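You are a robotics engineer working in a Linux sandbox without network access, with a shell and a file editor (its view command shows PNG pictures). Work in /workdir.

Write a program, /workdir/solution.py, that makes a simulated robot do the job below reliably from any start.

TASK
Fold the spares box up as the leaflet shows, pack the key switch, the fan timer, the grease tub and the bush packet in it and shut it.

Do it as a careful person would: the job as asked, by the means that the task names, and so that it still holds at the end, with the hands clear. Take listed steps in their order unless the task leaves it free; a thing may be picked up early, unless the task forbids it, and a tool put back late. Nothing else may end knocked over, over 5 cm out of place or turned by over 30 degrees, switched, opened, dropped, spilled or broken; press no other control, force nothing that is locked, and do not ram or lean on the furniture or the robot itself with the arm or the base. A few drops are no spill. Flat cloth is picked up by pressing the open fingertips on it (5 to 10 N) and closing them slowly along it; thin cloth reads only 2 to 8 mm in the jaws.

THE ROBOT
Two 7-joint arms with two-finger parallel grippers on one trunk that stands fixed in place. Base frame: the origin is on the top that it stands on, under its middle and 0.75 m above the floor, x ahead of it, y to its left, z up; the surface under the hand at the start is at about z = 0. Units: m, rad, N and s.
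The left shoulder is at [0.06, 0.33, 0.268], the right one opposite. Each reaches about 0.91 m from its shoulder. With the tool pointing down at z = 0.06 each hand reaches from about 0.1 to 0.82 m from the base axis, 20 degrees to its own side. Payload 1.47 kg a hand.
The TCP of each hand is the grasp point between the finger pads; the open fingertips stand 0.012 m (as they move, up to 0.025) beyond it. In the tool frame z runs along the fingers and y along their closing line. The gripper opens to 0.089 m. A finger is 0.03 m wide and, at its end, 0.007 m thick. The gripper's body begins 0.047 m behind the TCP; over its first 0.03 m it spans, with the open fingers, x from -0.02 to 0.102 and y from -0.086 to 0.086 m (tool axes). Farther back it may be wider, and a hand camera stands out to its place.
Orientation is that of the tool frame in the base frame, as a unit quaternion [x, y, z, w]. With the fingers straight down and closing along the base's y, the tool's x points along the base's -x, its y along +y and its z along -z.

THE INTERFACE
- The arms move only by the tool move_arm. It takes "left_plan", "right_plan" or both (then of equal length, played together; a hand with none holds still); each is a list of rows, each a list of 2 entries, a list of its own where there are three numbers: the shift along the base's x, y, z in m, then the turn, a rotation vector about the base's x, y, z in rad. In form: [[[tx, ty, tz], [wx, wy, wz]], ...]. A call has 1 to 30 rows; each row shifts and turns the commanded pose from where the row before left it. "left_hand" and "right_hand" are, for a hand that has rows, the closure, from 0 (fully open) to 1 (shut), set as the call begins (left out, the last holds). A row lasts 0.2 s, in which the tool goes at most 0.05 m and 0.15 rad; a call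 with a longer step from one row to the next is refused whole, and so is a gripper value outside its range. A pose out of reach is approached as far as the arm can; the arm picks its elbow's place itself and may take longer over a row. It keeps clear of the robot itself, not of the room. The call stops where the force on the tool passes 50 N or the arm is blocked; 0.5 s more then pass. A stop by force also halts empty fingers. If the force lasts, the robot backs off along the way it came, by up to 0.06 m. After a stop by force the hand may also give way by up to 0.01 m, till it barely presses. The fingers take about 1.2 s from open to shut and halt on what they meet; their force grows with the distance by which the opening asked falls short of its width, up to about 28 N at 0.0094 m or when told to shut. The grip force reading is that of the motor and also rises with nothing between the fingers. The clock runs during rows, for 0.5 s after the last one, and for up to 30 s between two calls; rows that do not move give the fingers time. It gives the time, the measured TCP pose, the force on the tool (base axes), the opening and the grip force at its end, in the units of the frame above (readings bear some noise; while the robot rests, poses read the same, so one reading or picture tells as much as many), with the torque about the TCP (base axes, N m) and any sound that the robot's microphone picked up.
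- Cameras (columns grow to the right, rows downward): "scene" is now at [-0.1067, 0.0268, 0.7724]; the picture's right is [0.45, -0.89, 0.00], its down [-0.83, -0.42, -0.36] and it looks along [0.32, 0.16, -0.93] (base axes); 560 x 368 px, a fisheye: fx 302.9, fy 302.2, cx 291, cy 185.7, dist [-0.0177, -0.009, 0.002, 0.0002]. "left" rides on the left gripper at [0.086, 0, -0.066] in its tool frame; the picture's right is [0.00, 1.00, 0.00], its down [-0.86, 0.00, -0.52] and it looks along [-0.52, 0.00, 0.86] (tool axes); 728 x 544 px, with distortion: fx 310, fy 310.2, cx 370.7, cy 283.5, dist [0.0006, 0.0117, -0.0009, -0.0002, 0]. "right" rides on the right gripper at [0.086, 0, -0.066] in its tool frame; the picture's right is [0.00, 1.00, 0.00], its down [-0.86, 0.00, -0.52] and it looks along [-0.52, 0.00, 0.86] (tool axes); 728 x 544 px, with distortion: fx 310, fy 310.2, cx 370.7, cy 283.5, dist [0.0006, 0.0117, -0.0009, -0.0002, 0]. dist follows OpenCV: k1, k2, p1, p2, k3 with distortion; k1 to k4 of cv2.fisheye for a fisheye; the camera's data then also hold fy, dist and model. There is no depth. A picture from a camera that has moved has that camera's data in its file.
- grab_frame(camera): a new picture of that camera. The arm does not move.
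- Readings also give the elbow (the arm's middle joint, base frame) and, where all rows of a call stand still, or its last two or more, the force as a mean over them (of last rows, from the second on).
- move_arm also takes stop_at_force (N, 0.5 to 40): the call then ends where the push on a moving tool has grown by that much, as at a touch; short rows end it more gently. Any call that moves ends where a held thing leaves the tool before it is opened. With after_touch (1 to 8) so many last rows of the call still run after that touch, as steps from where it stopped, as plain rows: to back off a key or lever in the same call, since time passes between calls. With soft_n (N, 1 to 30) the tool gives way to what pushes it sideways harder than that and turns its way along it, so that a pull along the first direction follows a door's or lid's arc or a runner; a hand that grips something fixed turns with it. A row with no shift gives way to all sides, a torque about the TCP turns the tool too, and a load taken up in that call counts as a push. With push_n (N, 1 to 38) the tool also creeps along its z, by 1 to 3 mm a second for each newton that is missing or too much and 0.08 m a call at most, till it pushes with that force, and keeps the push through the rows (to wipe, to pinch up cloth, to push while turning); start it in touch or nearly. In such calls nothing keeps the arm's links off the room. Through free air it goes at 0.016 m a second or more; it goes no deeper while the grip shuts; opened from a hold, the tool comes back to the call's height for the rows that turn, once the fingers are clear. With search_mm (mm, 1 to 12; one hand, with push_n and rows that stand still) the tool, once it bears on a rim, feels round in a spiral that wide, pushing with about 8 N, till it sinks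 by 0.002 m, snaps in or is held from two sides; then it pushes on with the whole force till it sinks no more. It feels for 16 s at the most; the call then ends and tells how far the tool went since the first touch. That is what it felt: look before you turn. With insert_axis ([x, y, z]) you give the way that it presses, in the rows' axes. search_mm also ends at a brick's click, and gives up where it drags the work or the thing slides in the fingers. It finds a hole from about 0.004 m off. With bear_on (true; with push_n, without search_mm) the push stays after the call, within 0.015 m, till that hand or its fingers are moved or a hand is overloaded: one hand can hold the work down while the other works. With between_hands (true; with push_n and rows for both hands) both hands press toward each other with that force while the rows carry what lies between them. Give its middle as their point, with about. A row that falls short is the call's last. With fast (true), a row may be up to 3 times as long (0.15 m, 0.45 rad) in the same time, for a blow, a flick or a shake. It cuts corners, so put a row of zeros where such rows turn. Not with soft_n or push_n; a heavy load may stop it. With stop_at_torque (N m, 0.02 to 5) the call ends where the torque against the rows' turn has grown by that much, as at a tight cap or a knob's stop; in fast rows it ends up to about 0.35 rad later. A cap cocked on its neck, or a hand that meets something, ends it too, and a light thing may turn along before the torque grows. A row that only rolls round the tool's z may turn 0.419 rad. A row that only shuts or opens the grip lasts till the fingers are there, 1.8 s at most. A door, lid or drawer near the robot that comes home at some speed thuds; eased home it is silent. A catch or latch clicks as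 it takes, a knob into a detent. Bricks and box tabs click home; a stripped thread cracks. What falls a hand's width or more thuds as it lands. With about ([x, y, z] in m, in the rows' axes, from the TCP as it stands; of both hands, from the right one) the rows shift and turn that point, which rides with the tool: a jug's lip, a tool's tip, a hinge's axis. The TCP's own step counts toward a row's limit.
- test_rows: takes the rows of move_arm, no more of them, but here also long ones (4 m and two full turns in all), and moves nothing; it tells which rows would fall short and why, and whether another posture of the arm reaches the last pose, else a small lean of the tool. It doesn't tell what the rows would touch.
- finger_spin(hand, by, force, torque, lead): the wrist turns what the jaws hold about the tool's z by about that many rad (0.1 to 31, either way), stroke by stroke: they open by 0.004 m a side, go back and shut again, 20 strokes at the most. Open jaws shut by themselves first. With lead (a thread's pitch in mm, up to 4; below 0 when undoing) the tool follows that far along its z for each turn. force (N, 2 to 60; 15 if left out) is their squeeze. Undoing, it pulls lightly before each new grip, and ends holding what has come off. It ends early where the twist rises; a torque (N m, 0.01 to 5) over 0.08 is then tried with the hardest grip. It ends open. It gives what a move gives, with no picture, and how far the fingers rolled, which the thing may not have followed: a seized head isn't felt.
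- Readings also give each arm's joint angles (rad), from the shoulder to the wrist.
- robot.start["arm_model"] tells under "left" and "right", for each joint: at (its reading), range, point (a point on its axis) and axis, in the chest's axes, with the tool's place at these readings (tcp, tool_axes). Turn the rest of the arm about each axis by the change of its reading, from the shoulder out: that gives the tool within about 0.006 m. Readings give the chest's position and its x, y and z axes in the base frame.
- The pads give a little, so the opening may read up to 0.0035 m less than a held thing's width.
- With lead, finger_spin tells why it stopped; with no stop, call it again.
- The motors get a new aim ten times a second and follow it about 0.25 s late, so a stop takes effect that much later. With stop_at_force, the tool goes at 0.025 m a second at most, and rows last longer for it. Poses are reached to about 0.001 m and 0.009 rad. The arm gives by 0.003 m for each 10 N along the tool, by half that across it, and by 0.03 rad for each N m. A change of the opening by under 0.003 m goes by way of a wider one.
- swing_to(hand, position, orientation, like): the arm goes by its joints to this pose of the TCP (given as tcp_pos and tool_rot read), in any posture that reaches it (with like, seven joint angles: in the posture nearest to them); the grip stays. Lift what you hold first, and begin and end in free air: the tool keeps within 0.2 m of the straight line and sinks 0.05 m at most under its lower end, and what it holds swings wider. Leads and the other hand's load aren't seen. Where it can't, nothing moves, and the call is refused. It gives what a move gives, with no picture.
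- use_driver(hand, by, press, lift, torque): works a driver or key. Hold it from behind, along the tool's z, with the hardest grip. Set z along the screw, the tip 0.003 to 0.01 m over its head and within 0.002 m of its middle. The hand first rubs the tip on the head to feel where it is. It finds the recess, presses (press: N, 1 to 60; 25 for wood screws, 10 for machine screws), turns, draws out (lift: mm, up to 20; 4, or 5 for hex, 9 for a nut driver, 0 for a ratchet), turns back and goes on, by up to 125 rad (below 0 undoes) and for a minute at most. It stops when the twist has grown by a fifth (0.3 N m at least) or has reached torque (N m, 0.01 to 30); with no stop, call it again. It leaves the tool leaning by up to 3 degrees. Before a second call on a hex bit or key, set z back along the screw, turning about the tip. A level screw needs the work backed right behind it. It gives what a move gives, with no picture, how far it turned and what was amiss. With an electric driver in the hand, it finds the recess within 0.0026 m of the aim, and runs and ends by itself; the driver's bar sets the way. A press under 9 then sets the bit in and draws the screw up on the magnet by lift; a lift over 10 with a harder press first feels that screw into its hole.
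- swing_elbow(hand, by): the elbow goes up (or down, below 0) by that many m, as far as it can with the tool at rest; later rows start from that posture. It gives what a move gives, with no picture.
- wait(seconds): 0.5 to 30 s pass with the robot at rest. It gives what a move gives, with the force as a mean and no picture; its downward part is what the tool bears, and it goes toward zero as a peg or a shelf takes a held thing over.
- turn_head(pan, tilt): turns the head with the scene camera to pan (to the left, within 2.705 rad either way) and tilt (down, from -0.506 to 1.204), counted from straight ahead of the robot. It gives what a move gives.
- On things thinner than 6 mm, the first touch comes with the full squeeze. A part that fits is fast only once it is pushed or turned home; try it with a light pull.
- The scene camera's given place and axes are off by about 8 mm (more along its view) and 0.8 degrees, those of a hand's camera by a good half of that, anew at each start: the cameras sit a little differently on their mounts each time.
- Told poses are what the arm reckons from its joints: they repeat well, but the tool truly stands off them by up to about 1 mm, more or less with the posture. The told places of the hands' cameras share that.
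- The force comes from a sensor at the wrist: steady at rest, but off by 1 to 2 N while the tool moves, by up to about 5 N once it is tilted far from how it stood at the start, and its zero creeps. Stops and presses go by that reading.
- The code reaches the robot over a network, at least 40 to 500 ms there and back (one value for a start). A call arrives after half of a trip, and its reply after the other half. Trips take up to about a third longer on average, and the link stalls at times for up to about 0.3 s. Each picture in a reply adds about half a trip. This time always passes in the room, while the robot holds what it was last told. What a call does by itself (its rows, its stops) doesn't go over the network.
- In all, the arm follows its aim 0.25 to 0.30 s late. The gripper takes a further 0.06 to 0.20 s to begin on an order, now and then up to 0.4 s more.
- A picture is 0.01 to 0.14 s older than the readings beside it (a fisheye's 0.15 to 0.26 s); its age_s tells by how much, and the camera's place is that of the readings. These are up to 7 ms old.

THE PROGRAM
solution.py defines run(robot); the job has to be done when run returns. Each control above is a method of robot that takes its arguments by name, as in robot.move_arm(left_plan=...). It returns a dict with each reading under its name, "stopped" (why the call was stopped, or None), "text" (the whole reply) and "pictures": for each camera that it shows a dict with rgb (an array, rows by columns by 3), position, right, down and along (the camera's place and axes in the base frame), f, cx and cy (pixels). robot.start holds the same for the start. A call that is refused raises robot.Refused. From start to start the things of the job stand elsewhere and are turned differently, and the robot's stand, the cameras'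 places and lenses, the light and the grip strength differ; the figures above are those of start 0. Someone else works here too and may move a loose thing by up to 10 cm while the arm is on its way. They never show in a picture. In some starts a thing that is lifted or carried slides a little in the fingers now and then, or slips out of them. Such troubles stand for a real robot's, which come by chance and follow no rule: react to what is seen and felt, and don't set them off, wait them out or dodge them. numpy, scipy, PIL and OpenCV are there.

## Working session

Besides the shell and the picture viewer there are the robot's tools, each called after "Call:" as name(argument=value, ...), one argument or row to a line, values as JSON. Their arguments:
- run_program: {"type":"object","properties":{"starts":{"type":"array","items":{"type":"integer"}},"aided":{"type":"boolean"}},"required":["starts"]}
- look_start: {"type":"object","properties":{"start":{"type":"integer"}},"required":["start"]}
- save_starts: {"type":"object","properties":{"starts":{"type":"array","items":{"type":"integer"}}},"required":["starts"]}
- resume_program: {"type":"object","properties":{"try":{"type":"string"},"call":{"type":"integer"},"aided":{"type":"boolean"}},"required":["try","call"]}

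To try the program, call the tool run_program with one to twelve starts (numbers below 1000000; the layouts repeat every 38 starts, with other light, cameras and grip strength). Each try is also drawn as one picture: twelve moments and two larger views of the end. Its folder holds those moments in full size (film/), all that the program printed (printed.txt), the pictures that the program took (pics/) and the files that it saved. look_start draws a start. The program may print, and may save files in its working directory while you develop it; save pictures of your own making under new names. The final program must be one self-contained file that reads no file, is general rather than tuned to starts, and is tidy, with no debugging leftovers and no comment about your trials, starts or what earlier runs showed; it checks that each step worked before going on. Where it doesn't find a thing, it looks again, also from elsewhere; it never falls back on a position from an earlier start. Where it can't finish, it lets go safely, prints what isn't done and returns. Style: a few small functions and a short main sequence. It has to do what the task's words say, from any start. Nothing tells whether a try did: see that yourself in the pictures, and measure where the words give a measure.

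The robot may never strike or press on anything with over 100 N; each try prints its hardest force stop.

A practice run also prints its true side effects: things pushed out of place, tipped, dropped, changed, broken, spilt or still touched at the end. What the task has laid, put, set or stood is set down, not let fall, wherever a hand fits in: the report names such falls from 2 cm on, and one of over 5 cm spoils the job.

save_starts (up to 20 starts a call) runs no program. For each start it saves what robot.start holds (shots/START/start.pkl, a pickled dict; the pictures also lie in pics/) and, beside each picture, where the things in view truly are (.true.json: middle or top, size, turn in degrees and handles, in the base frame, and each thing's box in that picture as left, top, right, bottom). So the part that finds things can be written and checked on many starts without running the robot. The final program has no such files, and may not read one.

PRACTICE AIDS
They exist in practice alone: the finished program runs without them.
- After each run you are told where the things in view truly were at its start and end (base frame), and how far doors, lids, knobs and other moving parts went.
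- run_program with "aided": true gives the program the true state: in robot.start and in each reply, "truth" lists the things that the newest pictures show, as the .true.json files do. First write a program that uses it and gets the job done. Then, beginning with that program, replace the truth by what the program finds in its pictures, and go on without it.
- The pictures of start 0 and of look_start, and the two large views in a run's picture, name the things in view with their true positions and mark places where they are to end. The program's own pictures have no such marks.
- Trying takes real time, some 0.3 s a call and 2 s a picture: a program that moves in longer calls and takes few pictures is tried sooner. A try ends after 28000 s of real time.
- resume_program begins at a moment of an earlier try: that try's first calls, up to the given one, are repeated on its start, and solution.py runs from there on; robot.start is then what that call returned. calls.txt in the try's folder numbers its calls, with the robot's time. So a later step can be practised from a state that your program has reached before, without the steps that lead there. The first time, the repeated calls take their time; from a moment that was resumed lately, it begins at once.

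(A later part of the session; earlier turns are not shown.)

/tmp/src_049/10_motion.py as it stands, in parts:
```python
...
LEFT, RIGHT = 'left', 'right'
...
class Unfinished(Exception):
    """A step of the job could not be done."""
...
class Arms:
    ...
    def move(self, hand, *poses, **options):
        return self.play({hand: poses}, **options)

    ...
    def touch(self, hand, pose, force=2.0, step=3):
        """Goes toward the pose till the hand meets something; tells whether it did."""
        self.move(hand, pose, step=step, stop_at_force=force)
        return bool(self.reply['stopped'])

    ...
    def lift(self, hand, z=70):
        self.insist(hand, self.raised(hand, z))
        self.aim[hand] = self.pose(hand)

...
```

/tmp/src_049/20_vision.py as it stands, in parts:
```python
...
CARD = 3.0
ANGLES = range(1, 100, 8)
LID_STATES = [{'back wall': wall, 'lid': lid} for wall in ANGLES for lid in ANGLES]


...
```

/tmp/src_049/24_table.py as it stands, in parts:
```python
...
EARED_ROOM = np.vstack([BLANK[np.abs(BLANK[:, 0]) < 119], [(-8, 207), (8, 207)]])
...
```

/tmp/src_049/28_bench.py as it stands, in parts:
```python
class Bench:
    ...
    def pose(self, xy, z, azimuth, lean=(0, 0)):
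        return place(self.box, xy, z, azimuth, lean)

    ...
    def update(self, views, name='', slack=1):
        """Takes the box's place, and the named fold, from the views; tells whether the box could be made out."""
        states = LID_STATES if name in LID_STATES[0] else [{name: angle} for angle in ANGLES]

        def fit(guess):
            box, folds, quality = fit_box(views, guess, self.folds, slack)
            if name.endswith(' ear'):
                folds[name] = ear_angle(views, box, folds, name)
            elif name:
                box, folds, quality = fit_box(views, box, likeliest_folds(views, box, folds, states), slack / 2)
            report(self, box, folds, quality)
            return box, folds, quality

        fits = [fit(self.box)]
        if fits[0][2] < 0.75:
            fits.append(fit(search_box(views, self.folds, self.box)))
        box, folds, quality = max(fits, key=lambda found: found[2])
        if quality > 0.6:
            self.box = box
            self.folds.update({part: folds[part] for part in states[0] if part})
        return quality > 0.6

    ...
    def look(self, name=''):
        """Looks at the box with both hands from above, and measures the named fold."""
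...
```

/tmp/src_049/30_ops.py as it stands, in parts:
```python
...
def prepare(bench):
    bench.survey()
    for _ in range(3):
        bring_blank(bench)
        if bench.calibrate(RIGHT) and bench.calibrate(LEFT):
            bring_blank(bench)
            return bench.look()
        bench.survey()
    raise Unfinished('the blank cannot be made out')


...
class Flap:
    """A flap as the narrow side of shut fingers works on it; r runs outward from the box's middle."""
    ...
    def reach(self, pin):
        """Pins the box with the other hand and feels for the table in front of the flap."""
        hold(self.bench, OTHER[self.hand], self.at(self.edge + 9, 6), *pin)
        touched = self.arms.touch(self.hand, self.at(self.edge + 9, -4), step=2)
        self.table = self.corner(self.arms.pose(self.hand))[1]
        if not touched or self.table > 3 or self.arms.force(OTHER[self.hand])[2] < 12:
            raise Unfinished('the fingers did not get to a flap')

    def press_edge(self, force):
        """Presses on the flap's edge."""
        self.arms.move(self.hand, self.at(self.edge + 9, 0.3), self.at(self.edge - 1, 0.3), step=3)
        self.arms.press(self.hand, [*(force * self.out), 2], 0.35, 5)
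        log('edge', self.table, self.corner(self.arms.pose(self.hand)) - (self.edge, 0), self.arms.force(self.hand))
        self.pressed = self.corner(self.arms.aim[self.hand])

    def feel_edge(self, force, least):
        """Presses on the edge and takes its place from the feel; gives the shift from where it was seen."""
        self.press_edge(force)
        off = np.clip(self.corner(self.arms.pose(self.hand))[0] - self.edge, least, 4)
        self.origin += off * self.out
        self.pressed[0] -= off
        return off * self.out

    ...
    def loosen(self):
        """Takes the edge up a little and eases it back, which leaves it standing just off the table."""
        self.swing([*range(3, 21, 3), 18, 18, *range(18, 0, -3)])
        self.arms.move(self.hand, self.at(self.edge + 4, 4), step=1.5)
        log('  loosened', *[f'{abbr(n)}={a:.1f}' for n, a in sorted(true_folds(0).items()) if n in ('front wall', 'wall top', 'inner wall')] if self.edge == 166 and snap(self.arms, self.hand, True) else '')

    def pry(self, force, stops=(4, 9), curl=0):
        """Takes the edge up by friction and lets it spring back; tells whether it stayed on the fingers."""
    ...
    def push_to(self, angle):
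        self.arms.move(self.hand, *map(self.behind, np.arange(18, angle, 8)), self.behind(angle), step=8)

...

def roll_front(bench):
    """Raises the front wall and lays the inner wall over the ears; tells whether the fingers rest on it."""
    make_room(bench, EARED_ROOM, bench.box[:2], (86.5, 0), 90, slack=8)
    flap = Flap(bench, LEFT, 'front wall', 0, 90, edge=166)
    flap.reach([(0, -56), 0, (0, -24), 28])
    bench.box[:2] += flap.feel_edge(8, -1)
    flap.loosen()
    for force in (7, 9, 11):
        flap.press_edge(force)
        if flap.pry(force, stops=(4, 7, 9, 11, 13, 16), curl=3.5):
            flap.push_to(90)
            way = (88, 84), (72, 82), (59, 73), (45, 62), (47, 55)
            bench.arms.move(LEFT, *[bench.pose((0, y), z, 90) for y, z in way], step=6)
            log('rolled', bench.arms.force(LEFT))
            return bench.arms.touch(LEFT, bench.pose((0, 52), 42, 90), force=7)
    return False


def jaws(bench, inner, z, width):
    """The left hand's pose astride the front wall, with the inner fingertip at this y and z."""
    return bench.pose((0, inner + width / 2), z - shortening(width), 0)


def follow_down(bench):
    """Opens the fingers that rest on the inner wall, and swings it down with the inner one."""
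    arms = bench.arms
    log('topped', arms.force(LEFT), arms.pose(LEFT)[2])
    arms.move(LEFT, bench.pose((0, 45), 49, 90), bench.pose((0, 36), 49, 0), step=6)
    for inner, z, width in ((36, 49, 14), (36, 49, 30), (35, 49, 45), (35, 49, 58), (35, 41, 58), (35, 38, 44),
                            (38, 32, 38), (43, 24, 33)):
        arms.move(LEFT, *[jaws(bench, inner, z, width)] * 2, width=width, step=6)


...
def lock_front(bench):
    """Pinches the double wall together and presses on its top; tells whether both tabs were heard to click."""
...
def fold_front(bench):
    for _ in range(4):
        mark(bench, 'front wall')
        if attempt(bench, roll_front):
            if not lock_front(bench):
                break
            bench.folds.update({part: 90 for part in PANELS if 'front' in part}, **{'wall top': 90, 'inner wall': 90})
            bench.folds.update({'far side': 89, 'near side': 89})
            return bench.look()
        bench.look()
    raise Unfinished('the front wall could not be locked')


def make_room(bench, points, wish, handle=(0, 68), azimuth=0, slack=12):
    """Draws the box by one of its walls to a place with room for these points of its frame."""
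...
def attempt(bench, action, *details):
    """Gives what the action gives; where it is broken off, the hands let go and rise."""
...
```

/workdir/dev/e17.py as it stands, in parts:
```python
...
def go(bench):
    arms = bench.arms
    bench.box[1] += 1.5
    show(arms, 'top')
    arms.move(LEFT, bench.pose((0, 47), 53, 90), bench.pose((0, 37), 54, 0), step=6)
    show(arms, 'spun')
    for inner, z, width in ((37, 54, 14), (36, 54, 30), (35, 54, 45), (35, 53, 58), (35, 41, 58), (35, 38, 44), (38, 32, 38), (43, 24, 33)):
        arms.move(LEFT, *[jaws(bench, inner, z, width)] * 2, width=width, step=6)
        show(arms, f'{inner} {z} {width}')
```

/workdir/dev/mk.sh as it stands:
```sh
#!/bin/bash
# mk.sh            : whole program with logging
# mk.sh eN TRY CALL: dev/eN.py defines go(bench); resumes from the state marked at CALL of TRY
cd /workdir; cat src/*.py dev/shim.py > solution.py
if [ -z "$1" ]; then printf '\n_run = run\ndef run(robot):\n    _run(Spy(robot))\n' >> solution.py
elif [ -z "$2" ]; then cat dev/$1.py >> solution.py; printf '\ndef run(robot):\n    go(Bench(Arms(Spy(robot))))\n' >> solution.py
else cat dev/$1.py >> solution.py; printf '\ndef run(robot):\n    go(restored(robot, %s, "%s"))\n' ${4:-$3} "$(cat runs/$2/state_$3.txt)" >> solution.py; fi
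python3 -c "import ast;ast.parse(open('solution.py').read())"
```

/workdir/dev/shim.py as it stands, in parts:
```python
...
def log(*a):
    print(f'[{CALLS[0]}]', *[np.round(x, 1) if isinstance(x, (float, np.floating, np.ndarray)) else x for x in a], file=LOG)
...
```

View /workdir/runs/049_start96/film.png

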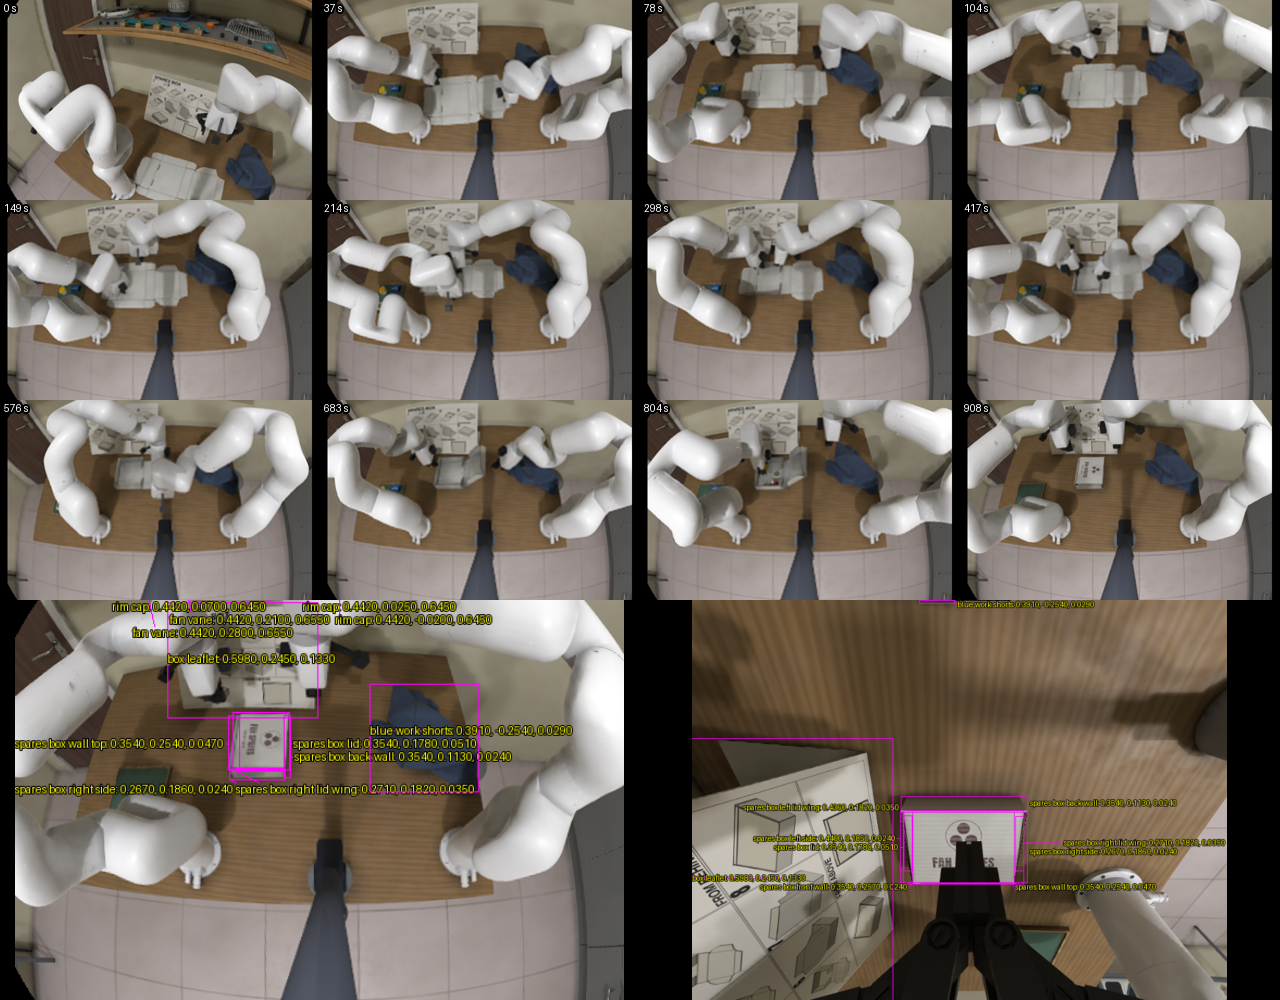

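```bash
cd /workdir; python3 - <<'E'
p='src/30_ops.py'; s=open(p).read()
a=s.index('def roll_front'); b=s.index('def jaws')
s=s[:a]+'''def pry_front(bench, flap):
    bench.box[:2] += flap.feel_edge(8, -1)
    flap.loosen()
    for force in (7, 9, 11):
        flap.press_edge(force)
        if flap.pry(force, stops=(4, 7, 9, 11, 13, 16), curl=3.5):
            return
    raise Unfinished('the front wall does not come up')


def roll_front(bench):
    """Raises the front wall and lays the inner wall over the ears; tells whether the fingers rest on it."""
    make_room(bench, EARED_ROOM, bench.box[:2], (86.5, 0), 90, slack=8)
    flap = Flap(bench, LEFT, 'front wall', 0, 90, edge=166)
    flap.reach([(0, -56), 0, (0, -24), 28])
    if bench.folds.get('front wall', 0) < 12:
        pry_front(bench, flap)
    shorter = bench.folds.get('wall top', 0) / 3
    flap.length -= shorter
    flap.push_to(90)
    way = (88, 84 - shorter), (72, 82 - shorter), (59, 73 - shorter / 2), (45, 62), (47, 55)
    bench.arms.move(LEFT, *[bench.pose((0, y), z, 90) for y, z in way], step=6)
    log('rolled', bench.arms.force(LEFT))
    return bench.arms.touch(LEFT, bench.pose((0, 52), 37, 90), force=6)


'''+s[b:]
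s=s.replace('''    arms.move(LEFT, bench.pose((0, 45), 49, 90), bench.pose((0, 36), 49, 0), step=6)
    for inner, z, width in ((36, 49, 14), (36, 49, 30), (35, 49, 45), (35, 49, 58), (35, 41, 58), (35, 38, 44),
                            (38, 32, 38), (43, 24, 33)):
        arms.move(LEFT, *[jaws(bench, inner, z, width)] * 2, width=width, step=6)
''','''    arms.move(LEFT, bench.pose((0, 47), 53, 90), bench.pose((0, 37), 54, 0), step=6)
    for inner, z, width in ((37, 54, 14), (36, 54, 30), (35, 54, 45), (35, 53, 58), (35, 41, 58), (35, 38, 44),
                            (38, 32, 38), (43, 24, 33)):
        arms.move(LEFT, *[jaws(bench, inner, z, width)] * 2, width=width, step=6)
        if arms.force(LEFT)[2] > 22:
            raise Unfinished('the inner wall does not go down')
''')
s=s.replace('''        if attempt(bench, roll_front):
            if not lock_front(bench):
                break
            bench.folds''','''        if attempt(bench, roll_front) and attempt(bench, lock_front):
            bench.folds''')
s=s.replace('''            return bench.look()
        bench.look()
    raise Unfinished('the front wall could not be locked')''','''            return bench.look()
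        bench.arms.lift(LEFT, 130)
        bench.look('front wall')
    raise Unfinished('the front wall could not be locked')''')
open(p,'w').write(s)
p='src/20_vision.py'; s=open(p).read()
s=s.replace('''ANGLES = range(1, 100, 8)
LID_STATES = [{'back wall': wall, 'lid': lid} for wall in ANGLES for lid in ANGLES]
''','''ANGLES = range(1, 100, 8)
MEASURED_WITH = {'back wall': 'lid', 'lid': 'back wall', 'front wall': 'wall top'}
''')
open(p,'w').write(s)
p='src/28_bench.py'; s=open(p).read()
s=s.replace('''        states = LID_STATES if name in LID_STATES[0] else [{name: angle} for angle in ANGLES]
''','''        states = [{name: angle} for angle in ANGLES]
        if name in MEASURED_WITH:
            states = [{**state, MEASURED_WITH[name]: angle} for state in states for angle in ANGLES]
''')
open(p,'w').write(s)
E
cat > dev/e18.py <<'E'

def go(bench):
    try:
        bench.look('front wall')
        fold_front(bench); log('DONE')
    except Unfinished as e: log('NOT DONE', e)
E
bash dev/mk.sh e18 049_start94 213 248
```

```text
(no output)
```

Call:
resume_program(
  try="049_start94",
  call=248,
  aided=true,
)

```text
start 94: the program ran to its end; ended at 568 s after 39 calls; force stops 0; side effects: none; picture: runs/052_start94/film.png
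truly, at the start (base frame, m): spares box middle [0.23, -0.287, 0.002], turned 111.0 degrees; key switch middle [0.255, 0.093, 0.022], turned 18.0 degrees; spares box inside top [0.229, -0.288, 0.003], turned 111.0 degrees; fan timer middle [0.213, 0.174, 0.024], turned 18.0 degrees; grease tub middle [0.302, 0.208, 0.022], turned 18.0 degrees; bush packet middle [0.346, 0.128, 0.019], turned 108.0 degrees; box leaflet middle [0.577, -0.17, 0.133], turned -97.0 degrees; spares box inner wall middle [0.366, -0.236, 0.002], turned to 0.0 degrees (shut 90.0, open 0.0); spares tray middle [0.273, 0.151, 0.007], turned 18.0 degrees; spares box wall top middle [0.343, -0.245, 0.002], turned to -0.0 degrees (shut 90.0, open 0.0); spares box right front ear middle [0.282, -0.151, 0.002], turned to -0.0 degrees (shut 90.0, open 0.0); spares box front wall middle [0.318, -0.254, 0.002], turned to -0.0 degrees (shut 90.0, open 0.0); spares box left front ear middle [0.36, -0.355, 0.002], turned to -0.0 degrees (shut 90.0, open 0.0); spares box right side middle [0.192, -0.185, 0.002], turned to 0.0 degrees (shut 90.0, open 0.0); fan head tray middle [0.56, -0.12, 0.645], turned -90.0 degrees; fan vane middle [0.442, -0.12, 0.655], turned 0.0 degrees
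truly, at the end (base frame, m): spares box middle [0.309, -0.201, 0.002], turned -178.0 degrees; key switch middle [0.255, 0.093, 0.022], turned 18.0 degrees; spares box inside top [0.309, -0.203, 0.003], turned -178.0 degrees; fan timer middle [0.213, 0.174, 0.024], turned 18.0 degrees; grease tub middle [0.302, 0.208, 0.022], turned 18.0 degrees; bush packet middle [0.346, 0.128, 0.019], turned 108.0 degrees; spares box wall top middle [0.307, -0.132, 0.047], turned to 85.5 degrees (shut 90.0, open 0.0); spares box inner wall middle [0.307, -0.136, 0.025], turned to 93.6 degrees (shut 90.0, open 0.0); spares box front wall middle [0.306, -0.129, 0.024], turned to 89.4 degrees (shut 90.0, open 0.0); spares box right front ear middle [0.248, -0.135, 0.025], turned to 89.6 degrees (shut 90.0, open 0.0); spares box left front ear middle [0.365, -0.13, 0.025], turned to 89.6 degrees (shut 90.0, open 0.0); spares box right side middle [0.223, -0.204, 0.024], turned to 89.0 degrees (shut 90.0, open 0.0); spares box left side middle [0.396, -0.197, 0.024], turned to 89.0 degrees (shut 90.0, open 0.0); spares box right back ear middle [0.251, -0.271, 0.024], turned to 92.2 degrees (shut 90.0, open 0.0); spares box lid middle [0.317, -0.384, 0.002], turned to -0.1 degrees (shut 90.0, open 0.0); spares box left back ear middle [0.374, -0.264, 0.024], turned to 94.5 degrees (shut 90.0, open 0.0)
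truly, parts that move: spares box inner wall turns from 90 (shut) to 0 (open) degrees: 0 at the start, 0 to 108.8 on the way, 93.6 at the end; spares box wall top turns from 90 (shut) to 0 (open) degrees: -0 at the start, -0.1 to 97.8 on the way, 85.5 at the end; spares box right front ear turns from 90 (shut) to 0 (open) degrees: -0 at the start, -25.5 to 148.9 on the way, 89.6 at the end; spares box front wall turns from 90 (shut) to 0 (open) degrees: -0 at the start, -0 to 92 on the way, 89.4 at the end; spares box left front ear turns from 90 (shut) to 0 (open) degrees: -0 at the start, -27.9 to 170.1 on the way, 89.6 at the end; spares box right side turns from 90 (shut) to 0 (open) degrees: 0 at the start, -0.1 to 145.3 on the way, 89 at the end; spares box right back ear turns from 90 (shut) to 0 (open) degrees: 0 at the start, -25.4 to 161.5 on the way, 92.2 at the end; spares box back wall turns from 90 (shut) to 0 (open) degrees: -0 at the start, -0.3 to 1 on the way, 0.5 at the end
```

```bash
cd /workdir; cat runs/052*/log.txt | cut -c1-200
```

```text
[252] scan 298 553
[252]   fit q=85 [ 307.  -201.6    2.1] err [-1.   0.4  0.1] FS=85 NS=85/86 FFE=96/98 NFE=86/85 FBE=94/95 NBE=94/92 FW=66/49 WT=9/42
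[252] == front wall t=497
[258] pressed [-5.8 -0.1 26.4] [ 310.4 -257.8    3.3    2.5    1.8  -24.2]
[259] bear [-4.1 -0.2 22.2] [ 310.5 -257.8    3.4    2.5    1.8  -24.2]
[262] rolled [-0.3 -0.5  2.5]
[263] topped [-0.4  0.2  2.2] 49.2
[272]   > stopped in row 3 (left hand): the held thing left the tool; the commanded pose is now the measured one
[274] down [ 0.1 -2.3  2.8] 28.3 6.1
[275] pinch 9.2 [-0.9 -0.7  4.1]
[283]   > heard: click, click
[283] seated [-4.4  6.4 15.9] 48.1
[287]   fit q=94 [ 309.1 -200.8    2.3] err [0.1 0.2 0.3] FS=88/89 NS=89/89 FFE=90/90 NFE=90/90 FBE=94/94 NBE=94/92 FW=91/89 WT=90/86 IW=90/94
[287] DONE
```

```bash
cd /workdir; python3 - <<'E'
p='src/30_ops.py'; s=open(p).read()
s=s.replace('''        pry_front(bench, flap)
    shorter = bench.folds.get('wall top', 0) / 3
    flap.length -= shorter
    flap.push_to(90)
    way = (88, 84 - shorter), (72, 82 - shorter), (59, 73 - shorter / 2), (45, 62), (47, 55)
''','''        pry_front(bench, flap)
    else:
        flap.length -= 8
    flap.push_to(90)
    way = (88, flap.length - 10.5), (72, flap.length - 12.5), (59, flap.length / 2 + 26), (45, 62), (47, 55)
''')
open(p,'w').write(s)
p='src/28_bench.py'; s=open(p).read()
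s=s.replace("{part: folds[part] for part in states[0] if part}","{part: folds.get(part, 0) for part in states[0] if part}")
open(p,'w').write(s)
E
bash dev/mk.sh; timeout 300 python3 dev/dry.py 33 2>&1 | cut -c1-220
```

```text
layout 33 /041_start33
   calls 389 clock 724 [(295, -150, 0), (325, -150, 0), (325, -151, 0), (305, -35, 0), (350, -20, 0)]
```

Call:
run_program(
  starts=[109,111,112,113,132,135,144,114,115,119,121,124],
  aided=true,
)

```text
start 109: the program ran to its end; ended at 1158 s after 533 calls; force stops 0; side effects: none; picture: runs/053_start109/film.png
truly, at the start (base frame, m): spares box middle [0.23, -0.16, 0.002], turned 149.0 degrees; key switch middle [0.211, 0.1, 0.022], turned 13.0 degrees; spares box inside top [0.229, -0.161, 0.003], turned 149.0 degrees; fan timer middle [0.175, 0.184, 0.024], turned 13.0 degrees; grease tub middle [0.266, 0.211, 0.022], turned 13.0 degrees; bush packet middle [0.304, 0.128, 0.019], turned 103.0 degrees; box leaflet middle [0.582, -0.213, 0.133], turned -89.0 degrees; spares box left front ear middle [0.373, -0.132, 0.002], turned to -0.0 degrees (shut 90.0, open 0.0); spares box left side middle [0.324, -0.216, 0.002], turned to 0.0 degrees (shut 90.0, open 0.0); spares tray middle [0.233, 0.157, 0.007], turned 13.0 degrees; spares box front wall middle [0.279, -0.079, 0.002], turned to -0.0 degrees (shut 90.0, open 0.0); spares box wall top middle [0.292, -0.057, 0.002], turned to -0.0 degrees (shut 90.0, open 0.0); spares box left back ear middle [0.276, -0.296, 0.002], turned to 0.0 degrees (shut 90.0, open 0.0); spares box inner wall middle [0.305, -0.035, 0.002], turned to 0.0 degrees (shut 90.0, open 0.0); spares box back wall middle [0.182, -0.241, 0.002], turned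 to -0.0 degrees (shut 90.0, open 0.0); fan vane middle [0.442, -0.21, 0.655], turned 0.0 degrees
truly, at the end (base frame, m): spares box wall top middle [0.36, 0.047, 0.047], turned to 85.6 degrees (shut 90.0, open 0.0); spares box lid middle [0.358, -0.029, 0.048], turned to 91.4 degrees (shut 90.0, open 0.0); spares box lid flap middle [0.359, 0.038, 0.031], turned to 87.9 degrees (shut 90.0, open 0.0); spares box inner wall middle [0.36, 0.043, 0.025], turned to 93.5 degrees (shut 90.0, open 0.0); spares box front wall middle [0.36, 0.05, 0.024], turned to 89.4 degrees (shut 90.0, open 0.0); spares box back wall middle [0.356, -0.095, 0.024], turned to 87.2 degrees (shut 90.0, open 0.0); spares box right lid wing middle [0.275, -0.024, 0.031], turned to 87.6 degrees (shut 90.0, open 0.0); spares box left lid wing middle [0.441, -0.028, 0.031], turned to 87.6 degrees (shut 90.0, open 0.0); spares box right side middle [0.271, -0.02, 0.024], turned to 89.3 degrees (shut 90.0, open 0.0); spares box left side middle [0.445, -0.024, 0.024], turned to 89.5 degrees (shut 90.0, open 0.0); box leaflet middle [0.582, -0.213, 0.133], turned -89.0 degrees; spares tray middle [0.233, 0.157, 0.007], turned 13.0 degrees; fan vane middle [0.442, 0.0, 0.655], turned 0.0 degrees; fan vane middle [0.442, 0.07, 0.655], turned 0.0 degrees; fan vane middle [0.442, -0.21, 0.655], turned 0.0 degrees; fan vane middle [0.442, -0.14, 0.655], turned 0.0 degrees
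truly, parts that move: spares box left front ear turns from 90 (shut) to 0 (open) degrees: -0 at the start, -27.9 to 168.4 on the way, 89.6 at the end; spares box left side turns from 90 (shut) to 0 (open) degrees: 0 at the start, -0.1 to 146.7 on the way, 89.5 at the end; spares box front wall turns from 90 (shut) to 0 (open) degrees: -0 at the start, -0 to 91.7 on the way, 89.4 at the end; spares box wall top turns from 90 (shut) to 0 (open) degrees: -0 at the start, -0.1 to 97.6 on the way, 85.6 at the end; spares box left back ear turns from 90 (shut) to 0 (open) degrees: 0 at the start, -27.9 to 169.9 on the way, 90.6 at the end; spares box inner wall turns from 90 (shut) to 0 (open) degrees: 0 at the start, 0 to 109.2 on the way, 93.5 at the end; spares box back wall turns from 90 (shut) to 0 (open) degrees: -0 at the start, -0.2 to 90.9 on the way, 87.2 at the end; spares box right side turns from 90 (shut) to 0 (open) degrees: 0 at the start, -0.1 to 146.5 on the way, 89.3 at the end

start 111: the program ran to its end; ended at 908 s after 529 calls; force stops 0; side effects: none; picture: runs/053_start111/film.png
truly, at the start (base frame, m): spares box middle [0.232, -0.148, 0.002], turned 148.0 degrees; key switch middle [0.216, 0.155, 0.022], turned -23.0 degrees; spares box inside top [0.231, -0.15, 0.003], turned 148.0 degrees; fan timer middle [0.237, 0.244, 0.024], turned -23.0 degrees; grease tub middle [0.327, 0.212, 0.022], turned -23.0 degrees; bush packet middle [0.308, 0.123, 0.019], turned 67.0 degrees; rim cap middle [0.442, 0.19, 0.645], turned -90.0 degrees; rim cap middle [0.442, 0.235, 0.645], turned -90.0 degrees; rim cap middle [0.442, 0.28, 0.645], turned -90.0 degrees; spares box wall top middle [0.295, -0.046, 0.002], turned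 to -0.0 degrees (shut 90.0, open 0.0); spares box inner wall middle [0.309, -0.024, 0.002], turned to 0.0 degrees (shut 90.0, open 0.0); spares box front wall middle [0.282, -0.068, 0.002], turned to -0.0 degrees (shut 90.0, open 0.0); fan vane middle [0.442, 0.12, 0.655], turned 0.0 degrees; spares tray middle [0.268, 0.188, 0.007], turned -23.0 degrees; spares box left front ear middle [0.376, -0.123, 0.002], turned to -0.0 degrees (shut 90.0, open 0.0); fan vane middle [0.442, -0.02, 0.655], turned 0.0 degrees
truly, at the end (base frame, m): spares box inside top [0.357, -0.035, 0.003], turned 179.0 degrees; spares box wall top middle [0.357, 0.035, 0.047], turned to 85.3 degrees (shut 90.0, open 0.0); spares box lid middle [0.356, -0.04, 0.045], turned to 93.3 degrees (shut 90.0, open 0.0); spares box lid flap middle [0.357, 0.027, 0.026], turned to 86.5 degrees (shut 90.0, open 0.0); spares box inner wall middle [0.357, 0.031, 0.025], turned to 93.8 degrees (shut 90.0, open 0.0); spares box front wall middle [0.357, 0.038, 0.024], turned to 89.4 degrees (shut 90.0, open 0.0); spares box back wall middle [0.356, -0.106, 0.024], turned to 87.9 degrees (shut 90.0, open 0.0); spares box left lid wing middle [0.439, -0.039, 0.028], turned to 87.6 degrees (shut 90.0, open 0.0); spares box right lid wing middle [0.274, -0.037, 0.028], turned to 87.6 degrees (shut 90.0, open 0.0); spares box left side middle [0.443, -0.035, 0.024], turned to 89.8 degrees (shut 90.0, open 0.0); spares box right side middle [0.27, -0.032, 0.024], turned to 89.5 degrees (shut 90.0, open 0.0); box leaflet middle [0.59, 0.018, 0.133], turned -96.0 degrees; spares tray middle [0.268, 0.188, 0.007], turned -23.0 degrees; rim cap middle [0.442, -0.23, 0.645], turned -90.0 degrees; rim cap middle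 [0.442, -0.275, 0.645], turned -90.0 degrees; fan vane middle [0.442, 0.05, 0.655], turned 0.0 degrees
truly, parts that move: spares box wall top turns from 90 (shut) to 0 (open) degrees: -0 at the start, -0.1 to 97.7 on the way, 85.3 at the end; spares box inner wall turns from 90 (shut) to 0 (open) degrees: 0 at the start, 0 to 107.8 on the way, 93.8 at the end; spares box front wall turns from 90 (shut) to 0 (open) degrees: -0 at the start, -0 to 92.1 on the way, 89.4 at the end; spares box left front ear turns from 90 (shut) to 0 (open) degrees: -0 at the start, -27.9 to 167.8 on the way, 89.6 at the end; spares box right front ear turns from 90 (shut) to 0 (open) degrees: -0 at the start, -27.9 to 150.1 on the way, 89.6 at the end; spares box left side turns from 90 (shut) to 0 (open) degrees: 0 at the start, -0.1 to 146.8 on the way, 89.8 at the end; spares box right side turns from 90 (shut) to 0 (open) degrees: 0 at the start, 0 to 146.5 on the way, 89.5 at the end; spares box back wall turns from 90 (shut) to 0 (open) degrees: -0 at the start, -0.2 to 90.8 on the way, 87.9 at the end

start 112: the program ran to its end; ended at 930 s after 556 calls; force stops 0; side effects: none; picture: runs/053_start112/film.png
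truly, at the start (base frame, m): spares box middle [0.152, -0.157, 0.002], turned -102.0 degrees; key switch middle [0.28, 0.251, 0.022], turned -151.0 degrees; spares box inside top [0.153, -0.157, 0.003], turned -102.0 degrees; fan timer middle [0.337, 0.18, 0.024], turned -151.0 degrees; grease tub middle [0.257, 0.129, 0.022], turned -151.0 degrees; bush packet middle [0.198, 0.199, 0.019], turned -61.0 degrees; box leaflet middle [0.604, -0.106, 0.133], turned -92.0 degrees; spares box left lid wing middle [0.354, -0.099, 0.002], turned to 0.0 degrees (shut 90.0, open 0.0); spares box lid flap middle [0.414, -0.212, 0.002], turned to 0.0 degrees (shut 90.0, open 0.0); spares box lid middle [0.331, -0.195, 0.002], turned to 0.0 degrees (shut 90.0, open 0.0); spares box left back ear middle [0.266, -0.07, 0.002], turned to 0.0 degrees (shut 90.0, open 0.0); spares box back wall middle [0.244, -0.176, 0.002], turned to -0.0 degrees (shut 90.0, open 0.0); spares box right lid wing middle [0.313, -0.292, 0.002], turned to 0.0 degrees (shut 90.0, open 0.0); spares box left side middle [0.174, -0.05, 0.002], turned to 0.0 degrees (shut 90.0, open 0.0); spares tray middle [0.274, 0.19, 0.007], turned -151.0 degrees; spares box right back ear middle [0.221, -0.283, 0.002], turned to 0.0 degrees (shut 90.0, open 0.0)
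truly, at the end (base frame, m): spares box inside top [0.353, -0.024, 0.003], turned -180.0 degrees; spares box wall top middle [0.352, 0.046, 0.047], turned to 84.5 degrees (shut 90.0, open 0.0); spares box lid middle [0.353, -0.028, 0.044], turned to 93.2 degrees (shut 90.0, open 0.0); spares box inner wall middle [0.352, 0.042, 0.025], turned to 94.6 degrees (shut 90.0, open 0.0); spares box front wall middle [0.352, 0.05, 0.024], turned to 89.4 degrees (shut 90.0, open 0.0); spares box lid flap middle [0.352, 0.039, 0.024], turned to 86.8 degrees (shut 90.0, open 0.0); spares box back wall middle [0.353, -0.094, 0.024], turned to 88.9 degrees (shut 90.0, open 0.0); spares box right lid wing middle [0.27, -0.026, 0.027], turned to 87.6 degrees (shut 90.0, open 0.0); spares box left lid wing middle [0.435, -0.026, 0.027], turned to 87.6 degrees (shut 90.0, open 0.0); spares box right side middle [0.266, -0.022, 0.024], turned to 89.4 degrees (shut 90.0, open 0.0); spares box left side middle [0.439, -0.022, 0.024], turned to 89.6 degrees (shut 90.0, open 0.0); spares tray middle [0.274, 0.19, 0.007], turned -150.0 degrees; box leaflet middle [0.604, -0.106, 0.133], turned -92.0 degrees; rim cap middle [0.442, 0.09, 0.645], turned -90.0 degrees; fan vane middle [0.442, 0.02, 0.655], turned 0.0 degrees; fan vane middle [0.442, -0.19, 0.655], turned 0.0 degrees
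truly, parts that move: spares box left lid wing turns from 90 (shut) to 0 (open) degrees: 0 at the start, 0 to 148.9 on the way, 87.6 at the end; spares box lid flap turns from 90 (shut) to 0 (open) degrees: 0 at the start, 0 to 137.2 on the way, 86.8 at the end; spares box lid turns from 90 (shut) to 0 (open) degrees: 0 at the start, -0.3 to 93.2 on the way, 93.2 at the end; spares box left back ear turns from 90 (shut) to 0 (open) degrees: 0 at the start, -27.9 to 168.6 on the way, 95.5 at the end; spares box back wall turns from 90 (shut) to 0 (open) degrees: -0 at the start, -0.2 to 90.7 on the way, 88.9 at the end; spares box right lid wing turns from 90 (shut) to 0 (open) degrees: 0 at the start, 0 to 146.7 on the way, 87.6 at the end; spares box left side turns from 90 (shut) to 0 (open) degrees: 0 at the start, 0 to 146.6 on the way, 89.6 at the end; spares box right back ear turns from 90 (shut) to 0 (open) degrees: 0 at the start, -24.4 to 156.9 on the way, 89.5 at the end

start 113: the program ran to its end; ended at 818 s after 438 calls; force stops 0; side effects: none; picture: runs/053_start113/film.png
truly, at the start (base frame, m): spares box middle [0.174, 0.121, 0.002], turned -30.0 degrees; key switch middle [0.153, 0.602, 0.022], turned -47.0 degrees; spares box inside top [0.175, 0.122, 0.003], turned -30.0 degrees; fan timer middle [0.208, 0.674, 0.024], turned -47.0 degrees; grease tub middle [0.277, 0.608, 0.022], turned -47.0 degrees; bush packet middle [0.222, 0.534, 0.019], turned 43.0 degrees; spares box right side middle [0.269, 0.067, 0.002], turned to 0.0 degrees (shut 90.0, open 0.0); spares box right back ear middle [0.315, 0.149, 0.002], turned to 0.0 degrees (shut 90.0, open 0.0); box leaflet middle [0.581, 0.243, 0.133], turned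 -81.0 degrees; spares box right front ear middle [0.221, -0.017, 0.002], turned to -0.0 degrees (shut 90.0, open 0.0); rim cap middle [0.442, 0.07, 0.645], turned -90.0 degrees; rim cap middle [0.442, 0.025, 0.645], turned -90.0 degrees; spares box right lid wing middle [0.352, 0.234, 0.002], turned to 0.0 degrees (shut 90.0, open 0.0); rim cap middle [0.442, -0.02, 0.645], turned -90.0 degrees; fan vane middle [0.442, 0.14, 0.655], turned 0.0 degrees; spares box back wall middle [0.221, 0.203, 0.002], turned to -0.0 degrees (shut 90.0, open 0.0)
truly, at the end (base frame, m): spares box middle [0.354, 0.19, 0.002], turned 180.0 degrees; key switch middle [0.153, 0.602, 0.022], turned -47.0 degrees; spares box inside top [0.354, 0.189, 0.003], turned 180.0 degrees; fan timer middle [0.208, 0.674, 0.024], turned -47.0 degrees; grease tub middle [0.277, 0.608, 0.022], turned -47.0 degrees; bush packet middle [0.222, 0.534, 0.019], turned 43.0 degrees; spares box lid flap middle [0.354, 0.008, 0.146], turned to 77.8 degrees (shut 90.0, open 0.0); spares box lid middle [0.354, 0.042, 0.082], turned to 5.7 degrees (shut 90.0, open 0.0); spares box left lid wing middle [0.437, 0.052, 0.095], turned to 86.6 degrees (shut 90.0, open 0.0); spares box right lid wing middle [0.271, 0.052, 0.095], turned to 86.0 degrees (shut 90.0, open 0.0); blue work shorts middle [0.39, -0.254, 0.028], its own corners (two of the hem, then the upper outer ends) [[0.356, -0.301, 0.002], [0.452, -0.29, 0.001], [0.458, -0.295, 0.036], [0.391, -0.342, 0.001]], the middle of its top edge [0.479, -0.242, 0.055], 24% lying open; spares tray middle [0.213, 0.611, 0.007], turned -47.0 degrees; spares box back wall middle [0.354, 0.102, 0.017], turned to 42.8 degrees (shut 90.0, open 0.0); spares box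 left back ear middle [0.416, 0.125, 0.024], turned to 95.7 degrees (shut 90.0, open 0.0); spares box right back ear middle [0.293, 0.12, 0.024], turned to 85.1 degrees (shut 90.0, open 0.0); spares box right front ear middle [0.296, 0.259, 0.025], turned to 89.6 degrees (shut 90.0, open 0.0)
truly, parts that move: spares box right side turns from 90 (shut) to 0 (open) degrees: 0 at the start, 0 to 142 on the way, 89 at the end; spares box right back ear turns from 90 (shut) to 0 (open) degrees: 0 at the start, -16.5 to 147.3 on the way, 85.1 at the end; spares box right front ear turns from 90 (shut) to 0 (open) degrees: -0 at the start, -16.6 to 159.5 on the way, 89.6 at the end; spares box right lid wing turns from 90 (shut) to 0 (open) degrees: 0 at the start, -0.1 to 149.1 on the way, 86 at the end; spares box back wall turns from 90 (shut) to 0 (open) degrees: -0 at the start, -0.7 to 90.7 on the way, 42.8 at the end; spares box front wall turns from 90 (shut) to 0 (open) degrees: -0 at the start, -0.1 to 92.8 on the way, 89.4 at the end; spares box wall top turns from 90 (shut) to 0 (open) degrees: -0 at the start, -0.1 to 97.8 on the way, 86.2 at the end; spares box inner wall turns from 90 (shut) to 0 (open) degrees: 0 at the start, 0 to 110.2 on the way, 92.8 at the end
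Stopped, as a hand did not get to its place. Not done: pack it, shut it.

start 132: the program ran to its end; ended at 944 s after 550 calls; force stops 0; side effects: none; picture: runs/053_start132/film.png
truly, at the start (base frame, m): spares box middle [0.23, -0.287, 0.002], turned 111.0 degrees; key switch middle [0.255, 0.093, 0.022], turned 18.0 degrees; spares box inside top [0.229, -0.288, 0.003], turned 111.0 degrees; fan timer middle [0.213, 0.174, 0.024], turned 18.0 degrees; grease tub middle [0.302, 0.208, 0.022], turned 18.0 degrees; bush packet middle [0.346, 0.128, 0.019], turned 108.0 degrees; box leaflet middle [0.577, -0.17, 0.133], turned -97.0 degrees; spares box inner wall middle [0.366, -0.236, 0.002], turned to 0.0 degrees (shut 90.0, open 0.0); spares box wall top middle [0.343, -0.245, 0.002], turned to -0.0 degrees (shut 90.0, open 0.0); spares box front wall middle [0.318, -0.254, 0.002], turned to -0.0 degrees (shut 90.0, open 0.0); spares box right front ear middle [0.282, -0.151, 0.002], turned to -0.0 degrees (shut 90.0, open 0.0); spares box left front ear middle [0.36, -0.355, 0.002], turned to -0.0 degrees (shut 90.0, open 0.0); spares tray middle [0.273, 0.151, 0.007], turned 18.0 degrees; spares box right side middle [0.192, -0.185, 0.002], turned to 0.0 degrees (shut 90.0, open 0.0); spares box left side middle [0.269, -0.389, 0.002], turned to 0.0 degrees (shut 90.0, open 0.0); rim cap middle [0.442, 0.135, 0.645], turned -90.0 degrees
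truly, at the end (base frame, m): spares box wall top middle [0.36, 0.024, 0.047], turned to 84.8 degrees (shut 90.0, open 0.0); spares box lid middle [0.359, -0.052, 0.047], turned to 92.2 degrees (shut 90.0, open 0.0); spares box lid flap middle [0.36, 0.015, 0.03], turned to 87.3 degrees (shut 90.0, open 0.0); spares box inner wall middle [0.36, 0.02, 0.025], turned to 94.2 degrees (shut 90.0, open 0.0); spares box front wall middle [0.36, 0.027, 0.024], turned to 89.4 degrees (shut 90.0, open 0.0); spares box back wall middle [0.358, -0.118, 0.024], turned to 87.2 degrees (shut 90.0, open 0.0); spares box left lid wing middle [0.442, -0.05, 0.03], turned to 87.5 degrees (shut 90.0, open 0.0); spares box right lid wing middle [0.277, -0.048, 0.03], turned to 87.6 degrees (shut 90.0, open 0.0); spares box left side middle [0.446, -0.046, 0.024], turned to 89.4 degrees (shut 90.0, open 0.0); spares box right side middle [0.273, -0.044, 0.024], turned to 89.3 degrees (shut 90.0, open 0.0); box leaflet middle [0.577, -0.17, 0.133], turned -97.0 degrees; spares tray middle [0.273, 0.151, 0.007], turned 18.0 degrees; rim cap middle [0.442, 0.09, 0.645], turned -90.0 degrees; fan vane middle [0.442, 0.02, 0.655], turned 0.0 degrees; fan vane middle [0.442, -0.19, 0.655], turned 0.0 degrees; fan vane middle [0.442, -0.05, 0.655], turned 0.0 degrees
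truly, parts that move: spares box inner wall turns from 90 (shut) to 0 (open) degrees: 0 at the start, 0 to 109.1 on the way, 94.2 at the end; spares box wall top turns from 90 (shut) to 0 (open) degrees: -0 at the start, -0 to 97.9 on the way, 84.8 at the end; spares box front wall turns from 90 (shut) to 0 (open) degrees: -0 at the start, -0 to 92.1 on the way, 89.4 at the end; spares box right front ear turns from 90 (shut) to 0 (open) degrees: -0 at the start, -26 to 149.1 on the way, 89.6 at the end; spares box left front ear turns from 90 (shut) to 0 (open) degrees: -0 at the start, -27.9 to 169.5 on the way, 89.6 at the end; spares box right side turns from 90 (shut) to 0 (open) degrees: 0 at the start, -0.1 to 145.5 on the way, 89.3 at the end; spares box left side turns from 90 (shut) to 0 (open) degrees: 0 at the start, -0.1 to 146.8 on the way, 89.4 at the end; spares box back wall turns from 90 (shut) to 0 (open) degrees: -0 at the start, -0.3 to 90.7 on the way, 87.2 at the end

start 135: the program ran to its end; ended at 1186 s after 603 calls; force stops 2, the hardest at 50 N; side effects: none; picture: runs/053_start135/film.png
truly, at the start (base frame, m): spares box middle [0.225, 0.11, 0.002], turned -132.0 degrees; key switch middle [0.238, 0.579, 0.022], turned -173.0 degrees; spares box inside top [0.226, 0.109, 0.003], turned -132.0 degrees; fan timer middle [0.264, 0.492, 0.024], turned -173.0 degrees; grease tub middle [0.17, 0.476, 0.022], turned -173.0 degrees; bush packet middle [0.142, 0.563, 0.019], turned -83.0 degrees; spares box back wall middle [0.295, 0.047, 0.002], turned to 0.3 degrees (shut 90.0, open 0.0); spares box lid middle [0.361, -0.013, 0.003], turned to 0.4 degrees (shut 90.0, open 0.0); spares box right lid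 wing middle [0.296, -0.088, 0.003], turned to -0.0 degrees (shut 90.0, open 0.0); spares box left lid wing middle [0.429, 0.059, 0.003], turned to -0.0 degrees (shut 90.0, open 0.0); spares box right back ear middle [0.221, -0.033, 0.002], turned to -0.0 degrees (shut 90.0, open 0.0); spares box left back ear middle [0.367, 0.128, 0.002], turned to -0.0 degrees (shut 90.0, open 0.0); spares box lid flap middle [0.423, -0.069, 0.004], turned to 0.0 degrees (shut 90.0, open 0.0); rim cap middle [0.442, 0.025, 0.645], turned -90.0 degrees; rim cap middle [0.442, -0.02, 0.645], turned -90.0 degrees; rim cap middle [0.442, 0.07, 0.645], turned -90.0 degrees
truly, at the end (base frame, m): spares box inside top [0.357, 0.2, 0.003], turned 179.0 degrees; spares box wall top middle [0.357, 0.27, 0.047], turned to 88.4 degrees (shut 90.0, open 0.0); spares box lid middle [0.356, 0.194, 0.046], turned to 93.0 degrees (shut 90.0, open 0.0); spares box lid flap middle [0.357, 0.262, 0.027], turned to 86.6 degrees (shut 90.0, open 0.0); spares box inner wall middle [0.357, 0.266, 0.025], turned to 90.7 degrees (shut 90.0, open 0.0); spares box front wall middle [0.358, 0.273, 0.024], turned to 89.3 degrees (shut 90.0, open 0.0); spares box back wall middle [0.356, 0.129, 0.024], turned to 87.4 degrees (shut 90.0, open 0.0); spares box left lid wing middle [0.439, 0.196, 0.029], turned to 88.1 degrees (shut 90.0, open 0.0); spares box right lid wing middle [0.274, 0.198, 0.029], turned to 87.5 degrees (shut 90.0, open 0.0); spares box left side middle [0.443, 0.2, 0.024], turned to 89.5 degrees (shut 90.0, open 0.0); spares box right side middle [0.27, 0.202, 0.024], turned to 89.4 degrees (shut 90.0, open 0.0); box leaflet middle [0.579, 0.194, 0.133], turned -82.0 degrees; blue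 work shorts middle [0.391, -0.255, 0.029], its own corners (two of the hem, then the upper outer ends) [[0.356, -0.301, 0.002], [0.452, -0.29, 0.001], [0.458, -0.295, 0.035], [0.391, -0.342, 0.001]], the middle of its top edge [0.479, -0.243, 0.055], 24% lying open; spares tray middle [0.209, 0.526, 0.007], turned -173.0 degrees; rim cap middle [0.442, 0.025, 0.645], turned -90.0 degrees; rim cap middle [0.442, 0.07, 0.645], turned -90.0 degrees
truly, parts that move: spares box back wall turns from 90 (shut) to 0 (open) degrees: 0.3 at the start, -0.8 to 90.7 on the way, 87.4 at the end; spares box lid turns from 90 (shut) to 0 (open) degrees: 0.4 at the start, -0.5 to 93.2 on the way, 93 at the end; spares box right lid wing turns from 90 (shut) to 0 (open) degrees: -0 at the start, -0 to 148.5 on the way, 87.5 at the end; spares box left lid wing turns from 90 (shut) to 0 (open) degrees: -0 at the start, -0 to 149.9 on the way, 88.1 at the end; spares box right back ear turns from 90 (shut) to 0 (open) degrees: -0 at the start, -20.5 to 149.9 on the way, 89.4 at the end; spares box left back ear turns from 90 (shut) to 0 (open) degrees: -0 at the start, -27.3 to 167.5 on the way, 90.8 at the end; spares box lid flap turns from 90 (shut) to 0 (open) degrees: 0 at the start, 0 to 134.2 on the way, 86.6 at the end; spares box right side turns from 90 (shut) to 0 (open) degrees: -0 at the start, -0 to 143.4 on the way, 89.4 at the end

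start 144: the program ran to its end; ended at 1011 s after 588 calls; force stops 0; side effects: sp bushes was dropped, not set down; bush packet was let fall 6 cm into its place; picture: runs/053_start144/film.png
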